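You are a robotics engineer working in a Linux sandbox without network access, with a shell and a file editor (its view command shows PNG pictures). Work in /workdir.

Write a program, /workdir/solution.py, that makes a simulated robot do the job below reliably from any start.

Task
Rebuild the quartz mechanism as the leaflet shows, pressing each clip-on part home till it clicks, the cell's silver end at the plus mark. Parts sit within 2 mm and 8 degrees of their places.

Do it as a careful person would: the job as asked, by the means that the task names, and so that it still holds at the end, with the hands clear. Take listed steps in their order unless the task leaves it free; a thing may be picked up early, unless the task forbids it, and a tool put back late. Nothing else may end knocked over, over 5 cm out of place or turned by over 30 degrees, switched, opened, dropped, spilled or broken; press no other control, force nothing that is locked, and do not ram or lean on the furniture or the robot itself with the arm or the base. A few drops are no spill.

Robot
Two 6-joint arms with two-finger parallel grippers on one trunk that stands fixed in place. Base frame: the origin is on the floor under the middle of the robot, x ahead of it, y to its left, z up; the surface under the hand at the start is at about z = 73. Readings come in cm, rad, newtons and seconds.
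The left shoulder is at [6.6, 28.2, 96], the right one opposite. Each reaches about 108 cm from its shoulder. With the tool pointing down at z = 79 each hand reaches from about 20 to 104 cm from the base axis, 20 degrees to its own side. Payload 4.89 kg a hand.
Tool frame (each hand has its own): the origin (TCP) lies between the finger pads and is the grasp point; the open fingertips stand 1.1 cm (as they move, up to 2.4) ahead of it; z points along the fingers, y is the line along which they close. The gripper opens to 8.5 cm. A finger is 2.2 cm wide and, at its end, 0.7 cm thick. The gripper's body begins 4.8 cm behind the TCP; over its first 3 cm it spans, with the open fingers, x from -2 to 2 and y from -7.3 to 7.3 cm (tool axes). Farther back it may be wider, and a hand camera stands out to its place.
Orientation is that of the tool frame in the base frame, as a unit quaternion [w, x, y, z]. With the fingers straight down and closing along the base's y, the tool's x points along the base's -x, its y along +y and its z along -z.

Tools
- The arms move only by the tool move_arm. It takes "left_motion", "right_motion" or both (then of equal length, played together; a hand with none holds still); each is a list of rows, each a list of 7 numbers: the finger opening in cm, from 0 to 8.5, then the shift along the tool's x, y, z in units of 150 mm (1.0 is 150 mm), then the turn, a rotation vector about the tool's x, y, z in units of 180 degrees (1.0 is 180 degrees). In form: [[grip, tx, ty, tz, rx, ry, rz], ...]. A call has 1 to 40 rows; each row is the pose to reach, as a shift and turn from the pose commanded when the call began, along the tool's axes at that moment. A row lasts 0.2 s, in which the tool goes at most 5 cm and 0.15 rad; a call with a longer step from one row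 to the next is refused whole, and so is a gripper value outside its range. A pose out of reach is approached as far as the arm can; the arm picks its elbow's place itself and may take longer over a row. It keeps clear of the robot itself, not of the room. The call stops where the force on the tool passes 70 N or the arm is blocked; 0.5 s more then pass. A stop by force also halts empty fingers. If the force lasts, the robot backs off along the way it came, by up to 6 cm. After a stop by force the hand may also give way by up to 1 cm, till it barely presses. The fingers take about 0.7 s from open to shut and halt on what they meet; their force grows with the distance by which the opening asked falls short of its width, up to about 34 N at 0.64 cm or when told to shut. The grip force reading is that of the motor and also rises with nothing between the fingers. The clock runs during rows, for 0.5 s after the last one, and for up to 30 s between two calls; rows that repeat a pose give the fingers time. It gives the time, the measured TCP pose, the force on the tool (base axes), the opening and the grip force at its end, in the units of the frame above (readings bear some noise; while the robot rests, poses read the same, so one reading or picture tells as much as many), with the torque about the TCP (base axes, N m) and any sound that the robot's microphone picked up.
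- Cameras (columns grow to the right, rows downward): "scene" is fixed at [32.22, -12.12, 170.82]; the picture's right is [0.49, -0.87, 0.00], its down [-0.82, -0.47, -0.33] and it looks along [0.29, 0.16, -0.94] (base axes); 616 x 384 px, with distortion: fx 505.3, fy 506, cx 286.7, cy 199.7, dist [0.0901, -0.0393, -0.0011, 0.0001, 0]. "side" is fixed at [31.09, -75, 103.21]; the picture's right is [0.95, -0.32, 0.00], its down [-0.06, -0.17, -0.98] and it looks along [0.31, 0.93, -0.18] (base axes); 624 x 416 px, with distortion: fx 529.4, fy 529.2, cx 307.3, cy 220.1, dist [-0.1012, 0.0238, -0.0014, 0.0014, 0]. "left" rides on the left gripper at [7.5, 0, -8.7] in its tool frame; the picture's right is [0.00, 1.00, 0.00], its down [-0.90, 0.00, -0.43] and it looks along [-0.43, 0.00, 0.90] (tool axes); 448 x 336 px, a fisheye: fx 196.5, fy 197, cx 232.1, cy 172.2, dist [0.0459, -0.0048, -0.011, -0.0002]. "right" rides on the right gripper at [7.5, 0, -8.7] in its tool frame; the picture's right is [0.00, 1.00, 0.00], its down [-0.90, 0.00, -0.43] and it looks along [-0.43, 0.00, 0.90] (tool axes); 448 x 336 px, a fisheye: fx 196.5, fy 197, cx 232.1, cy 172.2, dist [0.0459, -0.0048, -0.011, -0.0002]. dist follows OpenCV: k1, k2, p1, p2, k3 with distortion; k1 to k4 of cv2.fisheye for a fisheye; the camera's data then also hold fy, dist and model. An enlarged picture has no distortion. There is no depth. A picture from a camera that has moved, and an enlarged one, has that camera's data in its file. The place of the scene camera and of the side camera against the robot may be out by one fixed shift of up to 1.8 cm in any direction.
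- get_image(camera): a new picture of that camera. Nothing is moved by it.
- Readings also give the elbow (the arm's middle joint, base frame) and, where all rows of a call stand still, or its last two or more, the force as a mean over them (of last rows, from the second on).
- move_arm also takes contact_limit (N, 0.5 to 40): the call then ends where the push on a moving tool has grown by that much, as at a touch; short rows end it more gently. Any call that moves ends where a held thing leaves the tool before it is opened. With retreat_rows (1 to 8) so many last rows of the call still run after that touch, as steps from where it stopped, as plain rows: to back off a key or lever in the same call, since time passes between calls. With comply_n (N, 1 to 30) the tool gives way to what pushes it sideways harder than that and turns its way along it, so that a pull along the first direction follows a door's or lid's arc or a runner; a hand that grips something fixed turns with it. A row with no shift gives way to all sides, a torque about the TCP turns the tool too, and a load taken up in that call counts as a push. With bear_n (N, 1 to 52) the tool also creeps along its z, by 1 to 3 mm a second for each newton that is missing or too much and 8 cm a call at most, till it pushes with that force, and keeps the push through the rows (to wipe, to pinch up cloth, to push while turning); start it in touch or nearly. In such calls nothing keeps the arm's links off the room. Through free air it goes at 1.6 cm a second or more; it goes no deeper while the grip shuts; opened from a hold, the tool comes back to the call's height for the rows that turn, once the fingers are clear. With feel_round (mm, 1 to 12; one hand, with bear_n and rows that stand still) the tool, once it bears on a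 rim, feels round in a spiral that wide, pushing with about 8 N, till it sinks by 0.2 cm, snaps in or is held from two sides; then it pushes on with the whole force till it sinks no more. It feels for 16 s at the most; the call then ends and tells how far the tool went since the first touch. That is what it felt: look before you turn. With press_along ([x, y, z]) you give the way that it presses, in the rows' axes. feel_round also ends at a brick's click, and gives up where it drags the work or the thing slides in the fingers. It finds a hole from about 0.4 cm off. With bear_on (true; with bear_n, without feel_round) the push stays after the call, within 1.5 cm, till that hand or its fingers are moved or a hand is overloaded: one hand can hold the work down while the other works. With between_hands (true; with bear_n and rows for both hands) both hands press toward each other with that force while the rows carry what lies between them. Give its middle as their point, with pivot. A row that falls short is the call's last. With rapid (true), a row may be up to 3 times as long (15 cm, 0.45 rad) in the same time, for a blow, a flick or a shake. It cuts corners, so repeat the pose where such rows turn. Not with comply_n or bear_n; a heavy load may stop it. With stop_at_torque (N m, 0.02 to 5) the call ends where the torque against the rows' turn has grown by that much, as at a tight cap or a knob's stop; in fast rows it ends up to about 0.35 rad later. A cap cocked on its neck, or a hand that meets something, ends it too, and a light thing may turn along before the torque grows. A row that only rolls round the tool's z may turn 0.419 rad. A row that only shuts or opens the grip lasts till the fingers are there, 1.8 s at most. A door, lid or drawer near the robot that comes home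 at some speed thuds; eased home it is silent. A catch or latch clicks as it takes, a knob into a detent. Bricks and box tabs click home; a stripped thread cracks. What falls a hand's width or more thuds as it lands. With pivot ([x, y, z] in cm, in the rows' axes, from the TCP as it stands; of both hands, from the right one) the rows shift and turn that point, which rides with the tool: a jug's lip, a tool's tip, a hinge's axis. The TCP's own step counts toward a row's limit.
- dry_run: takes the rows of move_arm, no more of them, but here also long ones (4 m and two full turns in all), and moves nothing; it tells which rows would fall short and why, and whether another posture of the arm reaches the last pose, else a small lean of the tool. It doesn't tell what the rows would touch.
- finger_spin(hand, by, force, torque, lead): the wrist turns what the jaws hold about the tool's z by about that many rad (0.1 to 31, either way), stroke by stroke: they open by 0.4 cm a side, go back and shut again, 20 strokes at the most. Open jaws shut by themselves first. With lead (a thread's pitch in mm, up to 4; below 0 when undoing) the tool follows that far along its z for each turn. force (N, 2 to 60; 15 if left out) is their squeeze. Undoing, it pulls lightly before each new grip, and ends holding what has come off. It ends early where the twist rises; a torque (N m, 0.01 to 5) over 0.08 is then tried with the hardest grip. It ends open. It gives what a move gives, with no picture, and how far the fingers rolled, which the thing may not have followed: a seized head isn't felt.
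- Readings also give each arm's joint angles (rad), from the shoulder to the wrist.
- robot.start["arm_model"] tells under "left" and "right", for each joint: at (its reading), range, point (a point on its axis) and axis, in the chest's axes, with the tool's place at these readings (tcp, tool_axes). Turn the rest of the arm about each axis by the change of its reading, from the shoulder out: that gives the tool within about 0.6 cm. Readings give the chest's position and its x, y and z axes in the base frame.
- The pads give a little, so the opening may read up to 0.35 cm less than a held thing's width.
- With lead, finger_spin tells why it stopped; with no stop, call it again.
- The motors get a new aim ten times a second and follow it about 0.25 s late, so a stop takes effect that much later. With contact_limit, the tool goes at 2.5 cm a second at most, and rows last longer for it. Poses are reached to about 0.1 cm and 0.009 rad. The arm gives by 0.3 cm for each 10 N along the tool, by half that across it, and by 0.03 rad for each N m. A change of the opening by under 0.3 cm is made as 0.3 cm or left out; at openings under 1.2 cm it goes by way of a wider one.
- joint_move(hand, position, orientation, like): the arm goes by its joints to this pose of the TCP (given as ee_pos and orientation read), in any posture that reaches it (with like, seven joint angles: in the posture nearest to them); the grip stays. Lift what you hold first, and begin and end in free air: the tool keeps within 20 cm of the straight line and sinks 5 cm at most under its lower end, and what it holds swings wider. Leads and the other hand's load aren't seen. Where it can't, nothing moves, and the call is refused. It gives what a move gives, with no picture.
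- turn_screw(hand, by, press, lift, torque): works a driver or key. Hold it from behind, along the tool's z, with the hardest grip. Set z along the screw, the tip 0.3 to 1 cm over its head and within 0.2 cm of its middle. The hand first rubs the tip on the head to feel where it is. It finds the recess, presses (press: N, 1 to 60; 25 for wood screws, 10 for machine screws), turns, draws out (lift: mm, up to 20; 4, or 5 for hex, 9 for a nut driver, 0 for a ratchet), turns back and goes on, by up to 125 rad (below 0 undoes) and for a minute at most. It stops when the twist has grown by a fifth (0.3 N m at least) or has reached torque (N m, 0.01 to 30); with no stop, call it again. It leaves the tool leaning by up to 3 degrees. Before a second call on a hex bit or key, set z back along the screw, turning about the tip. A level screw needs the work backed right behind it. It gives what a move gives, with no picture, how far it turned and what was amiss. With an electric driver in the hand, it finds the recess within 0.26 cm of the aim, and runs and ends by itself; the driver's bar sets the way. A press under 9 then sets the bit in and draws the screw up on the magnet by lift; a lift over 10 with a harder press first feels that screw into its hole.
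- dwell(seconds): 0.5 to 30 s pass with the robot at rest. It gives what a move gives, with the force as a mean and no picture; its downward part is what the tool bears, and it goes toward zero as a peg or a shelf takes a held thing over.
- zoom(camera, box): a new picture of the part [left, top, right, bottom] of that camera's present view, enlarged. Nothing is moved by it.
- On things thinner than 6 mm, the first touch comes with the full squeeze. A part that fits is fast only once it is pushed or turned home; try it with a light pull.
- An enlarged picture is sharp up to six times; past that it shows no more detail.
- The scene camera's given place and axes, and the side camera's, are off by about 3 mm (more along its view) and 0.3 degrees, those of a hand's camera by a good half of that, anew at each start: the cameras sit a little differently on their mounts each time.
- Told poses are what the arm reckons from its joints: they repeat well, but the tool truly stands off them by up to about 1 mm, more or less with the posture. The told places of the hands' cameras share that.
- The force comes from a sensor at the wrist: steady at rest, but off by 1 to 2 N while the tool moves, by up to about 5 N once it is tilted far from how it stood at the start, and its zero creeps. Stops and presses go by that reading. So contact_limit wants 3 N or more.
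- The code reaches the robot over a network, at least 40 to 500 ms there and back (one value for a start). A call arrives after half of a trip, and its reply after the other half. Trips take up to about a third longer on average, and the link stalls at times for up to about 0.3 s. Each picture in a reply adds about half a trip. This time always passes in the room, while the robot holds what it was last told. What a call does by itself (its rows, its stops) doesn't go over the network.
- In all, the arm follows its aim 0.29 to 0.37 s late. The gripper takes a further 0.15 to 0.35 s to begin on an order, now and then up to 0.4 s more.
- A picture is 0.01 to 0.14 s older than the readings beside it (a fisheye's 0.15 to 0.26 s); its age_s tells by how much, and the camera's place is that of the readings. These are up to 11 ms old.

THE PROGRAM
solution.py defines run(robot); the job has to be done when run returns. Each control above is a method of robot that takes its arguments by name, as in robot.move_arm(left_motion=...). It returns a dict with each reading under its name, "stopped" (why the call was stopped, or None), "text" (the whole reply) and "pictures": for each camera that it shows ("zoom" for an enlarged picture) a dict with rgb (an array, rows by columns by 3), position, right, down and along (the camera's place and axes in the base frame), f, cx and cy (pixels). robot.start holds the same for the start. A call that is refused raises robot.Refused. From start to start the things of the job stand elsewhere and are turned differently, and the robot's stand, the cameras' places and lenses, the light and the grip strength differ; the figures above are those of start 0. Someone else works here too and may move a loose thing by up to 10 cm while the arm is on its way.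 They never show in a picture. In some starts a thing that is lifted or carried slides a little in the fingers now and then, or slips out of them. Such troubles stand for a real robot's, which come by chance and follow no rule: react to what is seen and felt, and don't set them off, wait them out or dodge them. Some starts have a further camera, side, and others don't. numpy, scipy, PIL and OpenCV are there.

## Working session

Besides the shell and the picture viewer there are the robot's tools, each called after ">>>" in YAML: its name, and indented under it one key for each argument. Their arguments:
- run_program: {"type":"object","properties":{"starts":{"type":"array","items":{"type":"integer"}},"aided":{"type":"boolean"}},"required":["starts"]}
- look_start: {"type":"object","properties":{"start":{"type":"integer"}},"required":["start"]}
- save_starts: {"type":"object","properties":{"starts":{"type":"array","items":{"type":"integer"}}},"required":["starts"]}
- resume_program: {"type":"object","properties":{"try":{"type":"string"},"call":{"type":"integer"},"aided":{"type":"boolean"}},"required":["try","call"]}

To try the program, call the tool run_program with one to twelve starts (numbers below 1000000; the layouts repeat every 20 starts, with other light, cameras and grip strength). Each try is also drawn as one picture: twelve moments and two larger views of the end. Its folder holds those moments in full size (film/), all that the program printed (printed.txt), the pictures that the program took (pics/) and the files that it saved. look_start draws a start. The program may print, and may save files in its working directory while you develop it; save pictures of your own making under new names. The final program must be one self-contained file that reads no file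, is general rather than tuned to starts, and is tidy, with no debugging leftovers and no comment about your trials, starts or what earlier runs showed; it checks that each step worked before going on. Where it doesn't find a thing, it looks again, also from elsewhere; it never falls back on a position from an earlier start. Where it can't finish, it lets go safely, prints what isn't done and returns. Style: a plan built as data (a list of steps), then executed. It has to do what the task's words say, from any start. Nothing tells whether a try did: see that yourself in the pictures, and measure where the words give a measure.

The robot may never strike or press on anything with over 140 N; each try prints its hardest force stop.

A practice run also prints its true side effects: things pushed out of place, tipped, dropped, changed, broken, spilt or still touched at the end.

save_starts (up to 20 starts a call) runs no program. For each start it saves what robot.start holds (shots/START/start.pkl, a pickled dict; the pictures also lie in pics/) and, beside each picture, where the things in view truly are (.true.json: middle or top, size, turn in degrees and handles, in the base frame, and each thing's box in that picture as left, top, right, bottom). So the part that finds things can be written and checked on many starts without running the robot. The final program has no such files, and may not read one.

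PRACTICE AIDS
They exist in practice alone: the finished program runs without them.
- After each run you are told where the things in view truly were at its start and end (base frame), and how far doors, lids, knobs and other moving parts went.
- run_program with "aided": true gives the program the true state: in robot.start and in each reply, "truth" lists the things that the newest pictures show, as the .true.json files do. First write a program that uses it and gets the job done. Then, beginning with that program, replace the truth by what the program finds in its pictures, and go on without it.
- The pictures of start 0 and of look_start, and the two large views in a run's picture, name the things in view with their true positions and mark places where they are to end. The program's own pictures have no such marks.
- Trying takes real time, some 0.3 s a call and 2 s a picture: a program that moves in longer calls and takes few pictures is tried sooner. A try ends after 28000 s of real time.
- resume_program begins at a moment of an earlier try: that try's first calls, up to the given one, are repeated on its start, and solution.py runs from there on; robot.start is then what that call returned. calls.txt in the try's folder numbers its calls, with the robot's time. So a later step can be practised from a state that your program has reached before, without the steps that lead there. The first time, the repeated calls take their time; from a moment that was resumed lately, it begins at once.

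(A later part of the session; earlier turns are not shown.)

```bash
cd /workdir; sed -n 1,290p src/i_work.py
```

```text
# ---------------------------------------------------------------- the work

TRAVEL, LOOKOUT = 83.4, 109.0
OVER_GEARS = 1.4  # the fingertips keep so far over the housing's floor when they set a gear in
FEELING = [(0, 0)] * 2 + [far * np.array(way) for far in (0.08, 0.16) for way in ((1, 0), (-1, 0), (0, 1), (0, -1))]


class Workshop:
    """The steps of the job. Each raises Trouble if it did not work."""

    def __init__(self, robot):
        self.hands = [Hand(robot, side) for side in ("right", "left")]
        self.scene, self.hand = Scene(), None
        self.held = self.grasp = self.home = self.backing = None
        self.before = self.source = self.astray = self.laid = None
        self.failed, self.spots, self.strikes, self.misses = [], [], 0, 0
        self.pressed = self.outdated = False
        self.lot = np.random.default_rng(0)

    # ---- getting about

    def travel(self, hand, goal, **options):
        """To a pose from above, keeping low and going round the leaflet."""
        start, end = above(hand.aim, TRAVEL), above(goal, TRAVEL)
        leaflet, back = self.scene.leaflet(), -self.scene.where["leaflet"][:3, 1]
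        if clearance(leaflet, goal, 0, options.get("grip", hand.gap)) < 0.3:
            raise Trouble("there is no room beside the leaflet")
        needed = min(2.5, *(clearance(leaflet, T, 0, 8.5) - 0.2 for T in (start, end)))
        detours = [[twist(far * back) @ T for T in ends]
                   for far in (6, 12, 20) for ends in ([start], [end], [start, end])]
        for detour in ([], *detours, [above(start, LOOKOUT), above(end, LOOKOUT)]):
            route = [start, *detour, end]
            if all(clearance(leaflet, T, 0, 8.5) > needed
                   for a, b in zip(route, route[1:]) for T in hand.line(a, b, 2.0)):
                break
        hand.go(*route, goal, step=4.5 if self.held is None else 2.0, **options)

    def park(self, hand):
        self.travel(hand, pose(42, 42 * hand.sign, 103, np.pi))

    def choose_hand(self, name):
        """Takes the arm that has to stretch least, unless that is needed to hold the cover."""
        if self.astray is None and self.scene.way_off_cover(name).any():
            to_cover = self.scene.middle("smoky cover") - self.scene.middle(name)
            return self.switch_to(min(self.hands, key=lambda hand: hand.sign * to_cover[1]))
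        others = ["housing"] + ["parts board"] * (name in PROPPED and self.astray is not None)
        places = [self.scene.where[thing][:2, 3] for thing in (name, *others)]

        def stretch(hand):
            across = max(-hand.sign * places[0][1] - 20, 0)
            return max(norm(place - hand.pivot) for place in places) + 20 * across - 4 * (hand is self.hand)

        return self.switch_to(min(self.hands, key=stretch))

    def switch_to(self, hand):
        """The other arm gets out of its way."""
        self.stand_back()
        if self.hand not in (None, hand):
            self.park(self.hand)
        self.hand = hand
        return hand

    def clear_hands(self, _=None):
        self.switch_to(None)

    # ---- looking round

    def check_cameras(self, _):
        for hand in self.hands:
            for x in (49.5, 45, 54, 41):
                hand.go(above(hand.aim, LOOKOUT), pose(x, 4 + 20 * hand.sign, LOOKOUT, np.pi), grip=2.0, rest=3)
                if hand.calibrate():
                    break

    def survey(self, wanted=None):
        """Looks over the whole bench, and again from elsewhere if something is missing."""
        self.clear_hands()
        self.outdated = False
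        for ahead, aside in ((0, 0), (-4, 7), (3, -5)):
            cameras = [], []
            for hand, views in zip(self.hands, cameras):
                y = 4 + hand.sign * (20 + aside)
                for x in (49.5 + ahead, 75 + ahead):
                    hand.go(above(hand.aim, LOOKOUT), pose(x, y, LOOKOUT, np.pi), grip=8.5, rest=4)
                    views += [hand.look((x + dx, y + dy, TABLE), 13.5) for dx in (-12.5, 8.5) for dy in (-11.5, 11.5)]
                hand.go(pose(42, 42 * hand.sign, LOOKOUT, np.pi))
            missing = self.scene.read_plan(TablePlan(*cameras))
            missing = [name for name in missing if name == wanted or name not in PARTS]
            if not missing:
                return
        raise Missing("not found: " + ", ".join(missing))

    def surprise(self, words):
        """Trouble that calls for a new survey, since the bench is not as it was seen."""
        self.outdated = True
        return Trouble(words)

    def locate_housing(self, _):
        hand, housing = self.choose_hand("housing"), self.scene.where["housing"]
        self.travel(hand, housing @ hand_at(tips(0, 0, 7.5, -90), 8.5), grip=8.5, rest=3)
        self.scene.measure_housing([hand.look(housing[:3, 3], 8)])

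    def overlook(self, hand, point):
        """One wide view of the bench from over a point."""
        self.travel(hand, pose(*point[:2], LOOKOUT, np.pi), grip=8.5, rest=4)
        return hand.look((*point[:2], TABLE), 27)

    # ---- taking a part

    def usual_grasp(self, name):
        """The best grasp from straight above for a part that waits in its place, and the room it leaves."""
        part, T, hand = PARTS[name], self.scene.where[name], self.hand
        turns = np.radians(range(0, 360, 10)) - yaw_of(T) if part.teeth is not None else [0]
        grips = [hand_at(pose(yaw=turn) @ grip, part.width) for grip in usual_grips(name) for turn in turns]
        T = T if name == "red cell" else pose(*T[:3, 3], yaw_of(T))
        near, leaflet = self.scene.obstacles(name, self.scene.board_of.get(name)), self.scene.leaflet()
        near, pull = near[norm(near[:, :2] - T[:2, 3], axis=1) < 12], self.scene.way_off_cover(name)
        found = []
        for grip, opening in product(grips, (min(part.width + more, 8.5) for more in (1.0, 0.6))):
            P = T @ grip
            room = min(clearance(near, P, part.width, opening), clearance(leaflet, P, 0, 3) - 1, 0.6)
            wrist, firmness = abs(hand.twist_of(P)), 2 * abs(P[:3, 1] @ pull) - P[2, 3]
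            merit = min(room, 4 * room - 0.6) + 0.4 * opening + firmness - 0.1 * wrist - 5 * (wrist > 2.85)
            found.append((Grasp(merit, P, inv(grip), part.width, opening, UP), room))
        return max(found, key=lambda pair: pair[0].merit)

    def planned_grasp(self, name, shift=(0, 0, 0)):
        scene = self.scene
        return choose_grasp(name, twist(shift) @ scene.where[name], scene.surroundings(name, shift), scene.leaflet(),
                            self.hand, self.failed)

    def sight(self, name):
        """Notes how the bench looks, goes over a part and measures it; surveys the bench again if it is gone."""
        scene = self.scene
        for _ in range(3):
            if name in scene.where:
                hand, midway = self.choose_hand(name), (scene.middle(name) + scene.middle("housing")) / 2
                self.before, self.source = (hand, midway, self.overlook(hand, midway)), scene.where[name]
                for higher in (0, 1.5):
                    hover = above(pose(z=2.5) @ self.usual_grasp(name)[0].pose, TABLE + 7.6)
                    self.travel(hand, pose(z=higher) @ hover, grip=8.5 if PARTS[name].width > 2 else 3.0, rest=3)
                    if scene.measure(name, hand.look(scene.middle(name), radius_of(name) + 1.5 + higher)):
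                        self.source, (grasp, room) = scene.where[name], self.usual_grasp(name)
                        return (room < 0.05 or len(self.failed) > 1) and self.planned_grasp(name) or grasp
                if scene.times_in_vain(name, self.source[:2, 3]):
                    found = self.study(name, scene.middle(name), Changes(*self.before[2:] * 2), [self.source])
                    if found.support > SURE:
                        return self.adopt(name, found.pose)
                scene.doubt(name)
            self.survey(name)
        raise Trouble(f"the {name} is not to be found")

    def track_down(self, name):
        """Finds a part that has gone astray, by what has changed on the bench, and measures how it lies."""
        scene, (hand, midway, before), (middle, size) = self.scene, self.before, ball_of(name)
        changes, found = Changes(before, self.overlook(self.switch_to(hand), midway)), []
        changes.forget(cloud_of(name, self.source))
        source, hints = carry(self.source, middle), [self.source, scene.seat(name)]
        places = [*changes.places(size, self.astray), self.astray]
        if self.laid is not None or norm((self.astray - source)[:2]) < 1:
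            places, hints, self.laid = [self.astray, *places[:-1]], hints if self.laid is None else [self.laid], None
        if 1 < norm((self.astray - source)[:2]) < 10:
            places.insert(2, source)
        for place in places:
            scene.where[name] = twist(place)
            self.choose_hand(name)
            T, support = self.study(name, place, changes, hints)
            if support > SEEN and name in scene.board_of and scene.same_place(name, T, self.source):
                scene.where[name], self.astray = self.source, None
                return self.sight(name)
            found.append(Fit(T, support + 0.2 * changes.share(cloud_of(name, T))))
            if found[-1].support > SURE + 0.2:
                break
        if best_of(found).support < SURE + 0.1:
            del scene.where[name]
            self.astray = None if name in MARKS else self.astray
            raise Trouble(f"the {name} is not to be found")
        return self.adopt(name, best_of(found).pose)

    def adopt(self, name, T):
        """Takes note of a part that lies out of its place, and plans a grasp for it."""
        self.scene.where[name], self.astray = T, carry(T, ball_of(name)[0])
        self.scene.board_of.pop(name, None)
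        return self.planned_grasp(name)

    def study(self, name, place, changes, hints):
        """Looks at a place from three sides, for a part that may lie any way up."""
        hand, views = self.hand, []
        for heading in np.radians([130, 180, 230, 270, 90]):
            T = pose(*place[:2], TABLE + 9.8, heading)
            if len(views) < 3 and hand.reaches(T) and clearance(self.scene.leaflet(), T, 0, 8.5) > 0.5:
                self.travel(hand, T, grip=8.5, rest=3)
                views.append(hand.look(place, ball_of(name)[1] + 2))
        if len(views) < 2:
            return Fit(twist(place), 0.0)
        T, support = locate(name, views, place, changes, hints)
        return Fit(self.scene.settled(name, T, views), support)

    def take(self, name):
        """A part that can't be gripped for fitting as it lies is first pushed clear or laid upright on bare wood."""
        if self.outdated:
            self.survey()
        for _ in range(7):
            if self.held is None:
                grasp = self.sight(name) if self.astray is None else self.track_down(name)
                if self.scene.lies_in_seat(name) and not self.pressed:
                    self.scene.where[name], self.hand.clicked = self.scene.seat(name), False
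                    return
                stubborn = self.misses > 1 and name not in self.scene.board_of
                if (stubborn or not grasp) and self.push_clear(name):
                    continue
                if not grasp:
                    raise Trouble(f"there is no room to take the {name}")
                self.pick(name, grasp)
            if self.grasp.usual:
                return
            self.lay_down(name)
        raise Trouble(f"the {name} does not come to lie so that it can be fitted")

    def push_clear(self, name):
        """Shut fingers slide a part to where it can be gripped, or toward the open, if they can."""
        hand, scene = self.hand, self.scene
        scenario = name, scene.where[name], scene.surroundings(name), hand
        ways = pushes(*scenario) or nudges(*scenario, self.lot)
        if not ways:
            return False
        self.misses, self.astray = 0, carry(scene.where[name], ball_of(name)[0])
        _, start, shift, force = next((way for way in ways[:12] if self.planned_grasp(name, way.shift)), ways[0])
        self.travel(hand, above(start, TABLE + 8), grip=0)
        if hand.lower(pose(z=1.3) @ start):
            raise self.surprise(f"the way down beside the {name} is blocked")
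        hand.settle(pose(z=1.3) @ start, 0.1)
        hand.lower(start, 3.0)
        if hand.at[2, 3] > start[2, 3] + 0.6:
            raise Trouble(f"the fingers met something beside the {name}")
        hand.bear(force)
        before = hand.at
        hand.send(hand.line(hand.aim, twist(shift) @ hand.aim, 0.15), contact_limit=10.0 if force else 5.0)
        self.laid = hand.at @ inv(before) @ scene.where[name]
        self.astray = carry(self.laid, ball_of(name)[0])
        hand.rise(3.0)
        return True

    def reach_for(self, name, grasp):
        """Brings the open fingers round a part."""
        hand, P, way = self.hand, grasp.pose, grasp.way
        hover, ready = twist(max((TABLE + 7.6 - P[2, 3]) / way[2], 2.5) * way) @ P, twist(1.3 * way) @ P
        if norm(untwist(inv(hand.aim) @ hover) / (12, 12, 12, 1, 1, 1)) > 0.3:
            self.travel(hand, hover, grip=grasp.opening)
        hand.go(hover, grip=grasp.opening)
        if hover[2, 3] - ready[2, 3] > 1.6 and hand.lower(ready):
            raise self.surprise(f"the way down to the {name} is blocked")
        hand.settle(ready, 0.1)
        touched = hand.lower(P)
        if touched and hand.at[2, 3] > P[2, 3] + 0.2:
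            raise Trouble(f"the fingers met something over the {name}")
        if grasp.grounded:
            if touched or hand.lower(pose(z=-0.35) @ P, 3.0):
                hand.bear(CORNER_FORCE if abs(P[2, 0]) > CORNER_PITCH else 4.0)
        elif abs(hand.at[2, 3] - P[2, 3]) > 0.08:
            hand.send([pose(z=np.clip(P[2, 3] - hand.at[2, 3], -0.2, 0.2)) @ hand.aim] * 2)

    def pick(self, name, grasp):
        part, hand, scene = PARTS[name], self.hand, self.scene
        self.astray, self.laid, self.grasp, self.strikes = scene.middle(name), scene.where[name], grasp, 0
        self.failed.append(grasp)
        self.misses += 1
        self.reach_for(name, grasp)
        hand.fingers(grasp.width if grasp.light else 0)
        if not hand.holds(grasp.width):
            raise Trouble(f"the fingers missed the {name}")
        held = twist(carry(inv(hand.at), grasp.pose[:3, 3]) * (1, 0, 1)) @ grasp.held
        higher = pose(z=hand_at(held @ part.grip, part.width)[2, 3])
        if grasp.usual and "contact" in name and higher[2, 3] > 0.14:
            hand.let_go()
            hand.settle(higher @ hand.at, step=0.3)
            hand.fingers(0)
            held = inv(higher) @ held
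        self.draw_off_cover(name)
        self.held, hand.clicked = held @ part.hang if grasp.usual else held, False
        hand.rise(2.5)
        self.check_hold(name)
        if grasp.light and self.left_behind(name):
            self.held = None
            raise Trouble(f"the {name} was not lifted")
        self.stand_back()
        self.misses, self.laid, self.pressed = 0, None, False
        scene.board_of.pop(name, None)
        del scene.where[name]
```

```bash
cd /workdir; sed -n 290,560p src/i_work.py; cat src/k_plan.py
```

```text
    def left_behind(self, name):
        """A light grip can't be felt, so the camera looks whether the plate is between the pads."""
        hand, shape = self.hand, ALL_ROUND[name]
        view = hand.look(carry(hand.at @ self.held, ball_of(name)[0]), ball_of(name)[1] + 3)
        lifted, lying = (fit(shape, search(shape, [T], view, radius)[0].pose, [view], [0.1] * 3 + [0.1] * 3).support
                         for T, radius in ((hand.at @ self.held, 0.3), (self.scene.where[name], 0.6)))
        return lying > lifted + 0.15

    def props(self, name, lean):
        """The hand's poses that leave a flat plate on its block, or a slot plate against the edge of the board."""
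        board, P = self.scene.where["parts board"], lean @ self.held
        if name in SLOTS:
            foot, base = pose(*P[:2, 3], 0, np.arctan2(P[1, 2], P[0, 2])), SHAPES["parts board"][0]
            x, _, z = cloud_of(name, inv(foot) @ P).T
            off = x[z < 1.05].max() + 0.04
            places = [pose(*corner, 0, np.arctan2(side[0], -side[1])) @ pose(-off, -along, 0.04)
                      for corner, side in zip(base.outline, base.sides) for along in np.arange(2.5, norm(side) - 2)]
        else:
            foot, middle = pose(*P[:2, 3], 0, np.arctan2(-P[0, 1], P[1, 1])), PARTS[name].push[:3, 3]
            places = [pose(*BOARDS["parts board"][name]) @ about(middle, turn * UP) for turn in (0, np.pi)]
        return [board @ place @ inv(foot) @ lean for place in places]

    def bare_spots(self, name, lean):
        """The hand's poses that leave the held part on the table."""
        lean = twist(-carry(lean @ self.held, ball_of(name)[0]) * (1, 1, 0)) @ lean
        spots = [spot for spot in self.before[1] + lattice((-24, 24), (-24, 24), (0, 0), step=3)
                 if 32 < norm(spot[:2] - self.hand.pivot) < 74 and spot[0] > 38 and self.hand.sign * spot[1] > -12
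                 and self.scene.on_bench(spot)]
        return [pose(x, y, TABLE, heading) @ lean
                for x, y, _ in spots for heading in np.radians([90, 135, 180, 225, 270])]

    def ways_to_lay(self, name):
        """The roomiest pose for each heading of the hand, and whether it props the part up; those that do first."""
        hand, width, midway, (middle, size) = self.hand, self.grasp.width, self.before[1], ball_of(name)
        _, lean, can_prop = laying(name, self.held, width)
        things = np.vstack([self.scene.obstacles(name), self.scene.leaflet()])

        def merit(T):
            spot = carry(T @ self.held, middle)
            free = min(norm(clutter[:, :2] - spot[:2], axis=1).min() - size, 4 if propped else 7)
            far = norm(spot[:2] - midway[:2]) + 2 * max(norm(spot[:2] - hand.pivot) - 64, 0)
            return free + 3 * min(clearance(clutter, T, 0, 8.5), 2) - 0.1 * far + abs(T[0, 1])

        for propped in (True, False) if can_prop else (False,):
            clutter, headings = (things[np.abs(things[:, 2] - TABLE - 1) > 0.01] if propped else things)[::3], set()
            poses = list(filter(hand.reaches, (self.props if propped else self.bare_spots)(name, lean)))
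            for T in sorted(poses, key=merit, reverse=True) if name in SLOTS or not propped else poses:
                if round(yaw_of(T), 1) not in headings and clearance(things, T, width, width + 1.2) > 0:
                    headings.add(round(yaw_of(T), 1))
                    yield T, propped

    def work_left(self, name, T, propped):
        """Zero if a part that is let go in this pose can be gripped for fitting; it is worse where that has failed."""
        if not propped:
            T = at_rest(name, T)
            T = pose(z=TABLE - cloud_of(name, T)[:, 2].min()) @ T
        self.scene.where[name] = T
        grasp = self.planned_grasp(name)
        del self.scene.where[name]
        again = sum(norm(carry(T, ball_of(name)[0]) - spot) < 2 for spot in self.spots) * propped
        return 0.4 * again + (9 if not grasp else 0 if grasp.usual else 1 + laying(name, grasp.held, grasp.width).cost)

    def lay_down(self, name):
        """Props the held part up for a new grip, or lays it on bare wood as upright as the hand can lean."""
        hand, options = self.hand, []
        for T, propped in self.ways_to_lay(name):
            options.append((round(self.work_left(name, T @ self.held, propped), 1), T, propped))
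            if options[-1][0] == 0:
                break
        if not options:
            raise Trouble(f"there is no room to lay the {name} down")
        _, T, propped = min(options, key=lambda option: option[0])
        if propped:
            foot = (T @ self.held)[:3, 3]
            self.travel(hand, pose(*foot[:2], TRAVEL + 1, np.pi), rest=3)
            T = self.scene.measure_board("parts board", hand.look(foot, 8)) @ T
        self.travel(hand, pose(z=2.2) @ T)
        hand.settle(pose(z=0.8) @ T, 0.1)
        hand.lower(T, 3.0)
        self.laid, self.held = hand.at @ self.held, None
        self.astray = carry(self.laid, ball_of(name)[0])
        self.spots.append(self.astray)
        hand.fingers(min(hand.gap + 1.2, 8.5))
        hand.go(pose(z=0.1) @ hand.aim @ pose(z=2), hand.aim @ pose(z=6), step=1.0)

    def draw_off_cover(self, name):
        """A part may be caught on the loose cover; the other hand keeps that on the bench."""
        hand, way = self.hand, self.scene.way_off_cover(name)
        if way.any():
            corners = carry(self.scene.where["smoky cover"], list(product((-3.8, 3.8), (-1.6, 1.6), [2.1])))
            self.hold_down(min(corners, key=lambda corner: corner @ way + hand.sign * corner[1]), 1.1)
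            hand.send(hand.line(hand.aim, twist(3.8 * way) @ hand.aim, 0.12))
            if norm(hand.force[:2]) > 4:
                self.astray = self.laid = None
                raise self.surprise(f"the {name} is caught on the cover")

    def check_hold(self, name):
        if not self.hand.holds(self.grasp.width):
            raise Trouble(f"the {name} is not in the fingers")

    def look_in_hand(self, name):
        self.check_hold(name)
        hand = self.hand
        view = hand.look(carry(hand.at @ self.held, (0, 0, 0.4)), radius_of(name) + 1.5)
        return view, self.scene.measure_held(name, hand, self.held, view)

    def over_bare_wood(self, name):
        """A pose near the housing in which the camera sees nothing else behind the held part."""
        hand, housing = self.hand, self.scene.where["housing"]
        T = above(self.seated_hand(name, housing), TRAVEL)
        eye, middle = (T @ hand.mount)[:3, 3], carry(T @ self.held, (0, 0, 0.6))
        leaflet, enough = self.scene.leaflet(), 1.2 * radius_of(name) + 1.6
        clutter = np.vstack([self.scene.obstacles(name), leaflet[leaflet[:, 2] < middle[2]]])
        shrink = (middle[2] - eye[2]) / (clutter[:, 2:] - eye[2])

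        def merit(shift):
            room = norm(eye + (clutter - shift - eye) * shrink - middle, axis=1).min()
            return min(room, enough) - 0.04 * norm(shift) - 0.03 * norm(T[:3, 3] + shift - hand.at[:3, 3])

        shifts = [housing[:3, :3] @ shift for shift in product(range(-16, 17), range(-13, 5), [0])]
        for spot in (twist(shift) @ T for shift in sorted(shifts, key=merit, reverse=True)):
            within_reach = norm(spot[:2, 3] - hand.pivot) < 84 and hand.sign * spot[1, 3] > -20
            if within_reach and clearance(leaflet, spot, 0, 8.5) > 2.5:
                return spot
        return T

    def examine(self, name):
        """Measures how the part sits in the fingers."""
        self.travel(self.hand, self.over_bare_wood(name), rest=3)
        _, found = self.look_in_hand(name)
        if found.support < SEEN - 0.1:
            raise Trouble(f"the {name} is not to be seen in the fingers")
        self.held = found.pose

    # ---- fitting it

    def seated_hand(self, name, housing):
        """The hand's pose when the part that it holds is home."""
        part, held = PARTS[name], self.held
        if part.teeth is not None:
            held = held @ pose(yaw=-yaw_of(held) - yaw_of(part.grip))
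        return housing @ part.seat @ inv(held)

    def line_up(self, name):
        """Brings the part just over its seat. If it seems to have slid on the way, it is examined anew."""
        part, hand, scene = PARTS[name], self.hand, self.scene
        hover = max(part.entry + 0.5, {"stator plate": 2.6, "rotor": 2.6, "smoky cover": 3.2}.get(name, 0))
        for again in (True, False):
            self.travel(hand, pose(z=hover) @ self.seated_hand(name, scene.where["housing"]), rest=3)
            view, found = self.look_in_hand(name)
            if not again or norm((found.pose - self.held)[:3, 3]) < 0.1:
                break
            self.examine(name)
        views = [hand.look(scene.where["housing"][:3, 3], 7.5), view]
        self.home = self.seated_hand(name, scene.measure_housing(views, [(SHAPES[name], hand.at @ self.held)]))
        ready = pose(z=part.entry + 0.25) @ self.home
        if hover > part.entry + 0.8:
            hand.go(above(self.home, hand.aim[2, 3]))
            if hand.lower(ready):
                raise Trouble(f"the way down is blocked for the {name}")
        hand.settle(ready, 0.07)

    def insert(self, name):
        """Sets the part on its pins or into its slot, feeling round the place that the camera gives."""
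        part, hand, home = PARTS[name], self.hand, self.home
        drop = part.drop
        if name in ARBORS:
            drop = max(drop, self.scene.where["housing"][2, 3] + OVER_GEARS + tip_depth(hand.gap) - home[2, 3])
        deepest = max(part.entry - 0.45, drop - 0.08)
        heights = [*part.entry + np.array([0.25, 0.25, 0.05, -0.1]), part.entry / 2 + deepest / 2, deepest, deepest]
        for x, y in FEELING:
            hand.send([twist(home[:3, :3] @ (x, y, 0) + (0, 0, height)) @ home for height in heights])
            self.check_hold(name)
            if hand.clicked or hand.at[2, 3] - home[2, 3] < max(part.entry - 0.17, drop + 0.13):
                break
            hand.send([pose(z=part.entry + 0.25 - deepest) @ hand.aim])
        else:
            raise Trouble(f"the {name} does not go in")
        end = twist((*(0.012 * hand.force[:2]), drop - deepest)) @ hand.aim
        if end[2, 3] < hand.aim[2, 3] - 0.3:
            hand.lower(end, 8.0)
        else:
            hand.send([end] * 2)

    def back_up(self, name):
        """The housing is held down by its cover."""
        self.hold_down(carry(self.scene.where["housing"], (3 * self.hand.sign, -3, 2.5)), 0.25)

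    def hold_down(self, point, depth):
        """The other hand, leaning to its own side, presses on the cover at this point."""
        other = next(hand for hand in self.hands if hand is not self.hand)
        touch = hand_at(tips(*point, 180, roll=35 * other.sign), 0)
        other.go(pose(z=3.4) @ touch @ pose(z=15), grip=0)
        self.backing = other
        other.go(pose(z=1.4) @ touch, step=2.5, rest=1)
        if not other.lower(pose(z=-0.3) @ touch):
            raise Trouble("the other hand does not feel the cover")
        pressing = other.line(other.aim, pose(z=-depth) @ other.aim, 0.25)
        other.send(pressing + pressing[-1:] * 2)

    def stand_back(self, _=None):
        other = self.backing
        if other:
            if other.at[2, 3] < TRAVEL:
                lifted = pose(z=other.at[2, 3] - other.aim[2, 3] + 1.3) @ other.aim
                other.go(lifted, lifted @ pose(z=15))
            self.park(other)
            self.backing = None

    def press_held(self, name):
        """A thin part is kept in the fingers till it has clicked."""
        hand = self.hand
        hand.press(22 if name in SLOTS else 24)
        if name in SLOTS and not hand.clicked and hand.at[2, 3] > self.home[2, 3] + 0.22:
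            raise Trouble(f"the {name} did not go home")

    def release(self, name):
        self.hand.let_go()
        self.held, self.scene.where[name] = None, self.scene.seat(name)
        self.astray = self.scene.middle(name)
        self.hand.rise(3.0)

    def press_home(self, name):
        """If it has not clicked yet, shut fingers press on its middle."""
        hand, self.pressed = self.hand, True
        if not hand.clicked:
            touch = self.scene.seat(name) @ hand_at(PARTS[name].push, 0)
            hand.go(above(hand.aim, touch[2, 3] + 3), pose(z=3) @ touch, grip=0)
            hand.settle(pose(z=1) @ touch)
            hand.lower(pose(z=-0.3) @ touch)
            hand.press(44)
            hand.rise(3.0)
        if not hand.clicked:
            raise Trouble(f"the {name} did not click")

    def inspect(self, name):
        hand, seat = self.hand, self.scene.seat(name)
        hand.go(hand.aim, grip=8.5, rest=4)
        seen = self.scene.is_seated(name, hand.look(carry(seat, (0, 0, 0.4)), radius_of(name) + 1.5))
        if not (seen or hand.clicked):
            raise Trouble(f"the {name} is not in its seat")
        self.scene.placed.append(name)
        self.astray, self.failed, self.spots, self.pressed = None, [], [], False

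    # ---- after trouble

    def recover(self, name):
        """Lifts the hands clear. A part that is not properly held is let go; a grip that keeps failing is given up."""
        self.stand_back()
        hand = self.hand
        if self.held is not None:
            self.astray, self.strikes = carry(hand.at @ self.held, ball_of(name)[0]), self.strikes + 1
            self.grasp = self.grasp._replace(usual=self.grasp.usual and self.strikes < 3)
            self.held = self.held if hand.holds(self.grasp.width) else None
        if hand:
            if self.held is None and hand.grip == 0:
                hand.let_go()
            try:
                hand.rise(max(TRAVEL - hand.aim[2, 3], 1.0), rest=1)
            except Trouble:
                out = hand.at[:2, 3] - hand.pivot
                hand.go(twist((*(10 * unit(out) * np.sign(60 - norm(out))), 4)) @ hand.aim, step=2.0, rest=1)

    def put_back(self, name):
        if self.held is not None:
            self.lay_down(name)
# ---------------------------------------------------------------- the plan

Step = namedtuple("Step", "action subject")
WHILE_HELD = ("examine", "line_up", "insert", "press_held", "release")  # not needed for a part that fell into its seat
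PATIENCE = 16  # so much trouble is borne with one subject


def make_plan():
    """The steps in order. After trouble, work goes back to the first step with the same subject."""
    plan = [Step("check_cameras", "cameras"), Step("survey", "bench"), Step("locate_housing", "bench")]
    for name, part in PARTS.items():
        actions = [("take", True), ("examine", True), ("line_up", True), ("insert", True), ("back_up", part.backed),
                   ("press_held", part.clips), ("release", True), ("press_home", part.clips),
                   ("stand_back", part.backed), ("inspect", True)]
        plan += [Step(action, name) for action, needed in actions if needed]
    return plan + [Step("clear_hands", "hands")]


def run(robot):
    shop, plan, failures = Workshop(robot), make_plan(), Counter()

    def attempt(action, subject):
        try:
            getattr(shop, action)(subject)
            return True
        except (Trouble, robot.Refused) as trouble:
            print(f"{action} ({subject}): {trouble}")
            failures[subject] += 4 if isinstance(trouble, Missing) else 1
            return False

    index = 0
    while index < len(plan):
        action, subject = plan[index]
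        if action in WHILE_HELD and shop.held is None or attempt(action, subject):
            index += 1
            continue
        if not attempt("recover", subject):
            attempt("recover", subject)
        if failures[subject] >= PATIENCE:
            attempt("put_back", subject)
            attempt("clear_hands", subject)
            break
        index = [step.subject for step in plan].index(subject)
    left = [name for name in PARTS if name not in shop.scene.placed]
    print("Not fitted: " + ", ".join(left) if left else "The mechanism is rebuilt.")
```

```bash
cd /workdir; cat src/e_parts.py; grep -n -i "cover" src/b_models.py; cat src/d_hand.py
```

```text
# ---------------------------------------------------------------- how each part is held and seated

def tips(x, y, z, heading, pitch=0.0, roll=0.0):
    """A place for the point between the fingertips; heading is the camera's side, in degrees."""
    return pose(x, y, z, np.radians(heading)) @ twist(turn=np.radians([roll, pitch, 0]))


def hand_at(fingertips, gap):
    return fingertips @ pose(z=tip_depth(gap))


# seat: its place in the housing. grip: the fingertips in its own frame. width: between the pads.
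# entry: how far over its seat it first meets its pins or slot. teeth: how many a round part has.
# push: where shut fingers can press it. clips: whether it clicks home. drop: how far over its seat
# it is let go. hang: how it turns between the pads. backed: the housing has to be held against it.
Part = namedtuple("Part", "seat grip width entry teeth push clips drop hang backed",
                  defaults=(None, None, False, 0.03, np.eye(4), False))


def gear(name, heading, teeth, hub):
    x, y, z = ARBORS[name]
    return Part(pose(x, y, z), tips(0, 0, hub, heading), 0.56, (3.4 if name == "green gear" else 1.8) - z, teeth)


def contact(side):
    return Part(pose(side * 2.692, 3.351), tips(0, 0.3, 1.36, -90), 0.128, 0.485, clips=True,
                push=tips(side * 0.33, 0, 1.8, -90), hang=about((0, 0, 1.55), (0, -side * 0.085, 0)))


PARTS = {
    "stator plate": Part(pose(-3.9, -1.475), tips(0, 1.2, 0.195, -90, 25), 0.96, 0.81, drop=0.62),
    "rotor": gear("rotor", -50, 0, 0.68),
    "copper coil": Part(pose(-3.9, -1.475, 0.145), tips(0, 0.6, 0.45, -90), 1.0, 0.67),
    "circuit card": Part(pose(-0.7, 0.661), tips(2.15, 0, 0.85, 180), 0.166, 0.485, clips=True,
                         push=tips(0, 0.4, 1.85, 180)),
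    "white gear": gear("white gear", -128, 40, 0.55),
    "yellow gear": gear("yellow gear", -52, 46, 0.55),
    "blue gear": gear("blue gear", -58, 43, 0.52),
    "green gear": gear("green gear", -160, 26, 0.28),
    "red gear": gear("red gear", -60, 49, 0.28),
    "bridge plate": Part(pose(*BRIDGE_MIDDLE, 1.935), tips(0.6, -1.2, -0.4, -90), 7.6, 0.43, clips=True,
                         push=tips(0.4, -0.2, 0.296, -90)),
    "silver contact": contact(-1),
    "gold contact": contact(1),
    "smoky cover": Part(pose(0, -1.8, RIM), tips(0, 0, 0.7, 0), 5.88, 0.71, clips=True, push=tips(0, 0, 2.1, -90)),
    "hanger plate": Part(pose(0, 5.397), tips(0, 0.8, -0.55, -90), 3.0, 0.6, clips=True, backed=True,
                         push=tips(0, 1.05, 0.135, -90)),
    "setting wheel": Part(pose(2.9, -0.337, 2.62), tips(0, 0, 0.2, -90), 1.5, 0.78, teeth=0, clips=True,
                          push=tips(0, 0, 1.13, -90)),
    "red cell": Part(pose(0, 3.351, 0.6), tips(0, 0, 0.2, 0), 1.44, 0.9, clips=True, push=tips(0, 0, 1.44, -90)),
}
LOOSE = ["red cell", "yellow gear", "white gear", "setting wheel", "rotor", "smoky cover"]


def phases(name, T):
    """The pose, turned through the ways in which a gear's teeth may stand."""
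    teeth = PARTS[name].teeth
    return [T @ pose(yaw=2 * np.pi * k / 5 / teeth) for k in range(5)] if teeth else [T]
54:COVER_HOLE = np.array([2.89, 1.46])
82:    "smoky cover": [box(-5.03, 5.03, -2.925, 2.925, 0, 2.05, holes=[(*COVER_HOLE, 0.3)])],
# ---------------------------------------------------------------- one arm and its camera

TABLE, SHOULDER = 73.0, 96.0


class Trouble(Exception):
    """A step that did not work out."""


class Missing(Trouble):
    """A thing is nowhere to be seen on the bench."""


def camera_pose(picture):
    axes = np.column_stack([picture["right"], picture["down"], picture["along"]])
    return twist(picture["position"], Rotation.from_matrix(axes).as_rotvec())


class Hand:
    """Poses are those of the upright hand frame: `at` as measured, `aim` as commanded."""

    def __init__(self, robot, side):
        self.robot, self.side, self.sign = robot, side, 1 if side == "left" else -1
        self.grip, self.idle, self.clicked = 8.5, np.zeros(3), False
        self.read(robot.start)
        self.aim = self.at
        self.lens = robot.start["pictures"][side]
        self.mount = inv(self.at) @ camera_pose(self.lens)
        self.pivot = np.array(robot.start["arm_model"][side]["point"][0][:2])

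    def read(self, reply):
        w, x, y, z = reply[self.side + "_orientation"]
        self.at = twist(reply[self.side + "_ee_pos"], Rotation.from_quat([x, y, z, w]).as_rotvec()) @ UPRIGHT
        self.gap = max(reply[self.side + "_finger_gap"], 0.0)
        self.force = np.array(reply.get(self.side + "_mean force", reply[self.side + "_contact_force"])) - self.idle

    def send(self, poses, **options):
        """One call through these poses. Tells why it was stopped, if it was."""
        steps = [untwist(UPRIGHT @ inv(self.aim) @ T @ UPRIGHT) for T in poses]
        rows = [[float(v) for v in (self.grip, *step[:3] / 15, *step[3:] / np.pi)] for step in steps]
        reply = self.robot.move_arm(**{self.side + "_motion": rows}, **options)
        self.read(reply)
        for sound in re.findall("snap|click|pop", "".join(re.findall("(?m)^heard.*", reply["text"].lower()))):
            self.clicked = sound != "pop"
        self.aim = self.at if reply["stopped"] else poses[-1]
        if self.grip and "left the tool" in (reply["stopped"] or ""):
            self.grip = min(self.grip + 0.4, 8.5)
        return reply["stopped"]

    def posture(self, T):
        """The wrist's turn at a pose, from the middle of its range, and its first joint as seen from the shoulder."""
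        x, y, z = carry(T, (0, 0, 24.2)) - (*self.pivot, SHOULDER)
        pan = np.arctan2(y, x) + self.sign * np.arcsin(min(13.4 / np.hypot(x, y), 1))
        c, s = np.cos(pan), np.sin(pan)
        link = unit(np.array([[0, 0, c], [0, 0, s], [-c, -s, 0]]) @ T[:3, 2])
        joint = (x, y, z) - 10 * link
        return np.arctan2(link @ T[:3, 1], -link @ T[:3, 0]), (joint[:2] @ (c, s), joint[2])

    def twist_of(self, T):
        return self.posture(T)[0]

    def reaches(self, T):
        """Whether the arm can come to a pose along the hand's axis, with its wrist well over the table."""
        (turn, (near, height)), (_, joint) = self.posture(T), self.posture(T @ pose(z=7))
        return (abs(turn) < 2.93 and SHOULDER + height > TABLE + 9
                and min(np.hypot(near, height), np.hypot(*joint)) > 21 and np.hypot(*joint) < 80.5)

    def line(self, start, end, step=4.5):
        """Poses along a straight line; the wrist turns through the middle of its range."""
        turn = wrap(yaw_of(end) - yaw_of(start))
        if abs(turn) > 0.3 or norm(end[:3, 3] - start[:3, 3]) > 6:
            turn += 2 * np.pi * np.round((self.twist_of(end) - self.twist_of(start) - turn) / (2 * np.pi))
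        shift = end[:3, 3] - start[:3, 3]
        lean = untwist(inv(start) @ pose(yaw=-turn) @ end)[3:]
        count = int(np.ceil(max(norm(shift) / step, (abs(turn) + norm(lean)) / 0.145, 1)))
        poses = []
        for share in np.arange(1, count + 1) / count:
            T = pose(yaw=share * turn) @ start @ twist(turn=share * lean)
            T[:3, 3] = start[:3, 3] + share * shift
            poses.append(T)
        return poses

    def go(self, *stations, grip=None, step=4.5, rest=0):
        """Through free air by way of these poses. At a rest the readings are taken as the truth."""
        self.grip = self.grip if grip is None else grip
        poses = [self.aim]
        for T in stations:
            poses += self.line(poses[-1], T, step) if not np.allclose(T, poses[-1]) else []
        poses = (poses[1:] or poses) + poses[-1:] * rest
        while poses:
            turned = [norm(untwist(inv(self.aim) @ T)[3:]) > 2.8 for T in poses[:40]] + [True]
            batch, poses = poses[:turned.index(True)], poses[turned.index(True):]
            stopped = self.send(batch)
            if stopped or norm(self.at[:3, 3] - batch[-1][:3, 3]) > 0.8:
                self.aim = self.at
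                raise Trouble(stopped or f"the {self.side} arm fell short")
        if rest:
            miss = untwist(inv(self.aim) @ self.at)
            trust = 1.0 if norm(miss[:3]) > 0.17 else 0.5
            self.aim = self.aim @ twist(trust * miss[:3], trust * miss[3:])
            self.idle, self.force = self.idle + self.force, np.zeros(3)

    def settle(self, T, within=0.08, **options):
        """To a pose in free air, once more if the arm comes to rest too far from it."""
        for _ in range(3):
            self.go(T, rest=2, **options)
            if norm(self.at[:3, 3] - T[:3, 3]) <= within:
                return

    def lower(self, T, limit=4.0):
        """Slowly to a pose, or till it touches. Tells whether it did."""
        return self.send(self.line(self.aim, T, 0.45), contact_limit=limit)

    def rise(self, height, rest=0):
        """Straight up, slowly at first."""
        slowly = self.line(self.aim, pose(z=0.6) @ self.aim, 0.3)
        self.go(*slowly, pose(z=height) @ self.aim, step=2.0, rest=rest)

    def bear(self, force):
        """Leans on what it touches with about this force."""
        for _ in range(3):
            if force and self.force[2] < force - 1.5:
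                self.send([pose(z=(self.force[2] - force) / 28) @ self.aim] * 3)

    def press(self, force):
        """Down in small steps till a click, or till the push reaches this force. Then it eases off."""
        start = self.at[2, 3]
        for _ in range(int(force / 5) + 3):
            if self.clicked or self.force[2] > force or self.at[2, 3] < start - 0.6:
                break
            if self.send([twist((*(0.012 * self.force[:2]), -0.25)) @ self.aim] * 3):
                break
        self.send(self.line(self.aim, twist(self.at[:3, 3] - self.aim[:3, 3] + (0, 0, 0.02)) @ self.aim) * 2)

    def fingers(self, grip):
        self.grip = grip
        self.send([self.aim] * 2)

    def let_go(self):
        """Opens just enough to leave a thing where it is."""
        held = self.gap
        for more in (0.4, 0.7, 1.2):
            self.fingers(min(max(held + more, 0.25 + more), 8.5))
            if self.gap > held + 0.15:
                return
        raise Trouble(f"the {self.side} hand did not open")

    def holds(self, width):
        return self.grip <= width and max(width - 0.36, 0.06) < self.gap < width + 0.16

    def pixels(self, points):
        """Where points in the base frame lie in the whole fisheye picture."""
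        seen, k = carry(inv(self.at @ self.mount), points), self.lens["dist"]
        off = norm(seen[..., :2], axis=-1, keepdims=True) + 1e-9
        angle = np.arctan2(off, seen[..., 2:])
        bent = angle * np.polyval([*k[::-1], 1], angle ** 2)
        return seen[..., :2] / off * bent * (self.lens["f"], self.lens["fy"]) + (self.lens["cx"], self.lens["cy"])

    def look(self, point, radius):
        """An enlarged picture of what lies within radius of the point."""
        size = np.array(self.lens["rgb"].shape[1::-1])
        distance = norm(np.asarray(point) - (self.at @ self.mount)[:3, 3])
        half = np.clip(self.lens["f"] * np.arctan(radius / distance), 30, 110)
        middle = np.clip(self.pixels(point), half, size - half)
        reply = self.robot.zoom(camera=self.side, box=[float(v) for v in (*middle - half, *middle + half)])
        view = View(reply["pictures"]["zoom"], self.at @ self.mount, [(finger_shape(self.gap), self.at)])
        view.finger_row = view.project(carry(self.at, (PAD_HALF + 0.1, 0, -0.1 - tip_depth(self.gap))))[1]
        return view

    def calibrate(self):
        """Finds the camera's true place on its mount from the pads it sees. Tells whether it did."""
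        view = self.look(carry(self.at, (0, 0, -0.8)), 2.3)
        view.shades = []
        way = unit(self.at[:3, 3] - view.eye)
        starts = [twist(far * way) @ self.at for far in np.arange(-1.2, 1.3, 0.2)]
        fits = [fit(pad_lines(self.gap + error), start.pose, [view], [0.5] * 3 + [0.003] * 3,
                    reaches=(8, 6, 4, 3, 2, 2), prior=self.at)
                for start in search(pad_lines(self.gap), starts, view, 1.2, slack=2)[:2]
                for error in np.arange(-0.08, 0.085, 0.01)]
        enough = max(best_of(fits).support - 0.03, 0.85)
        offsets = [untwist(inv(self.at) @ found.pose) for found in fits if found.support > enough]
        if offsets:
            self.mount = inv(twist(*np.mean(offsets, axis=0).reshape(2, 3))) @ self.mount
        return bool(offsets)
```

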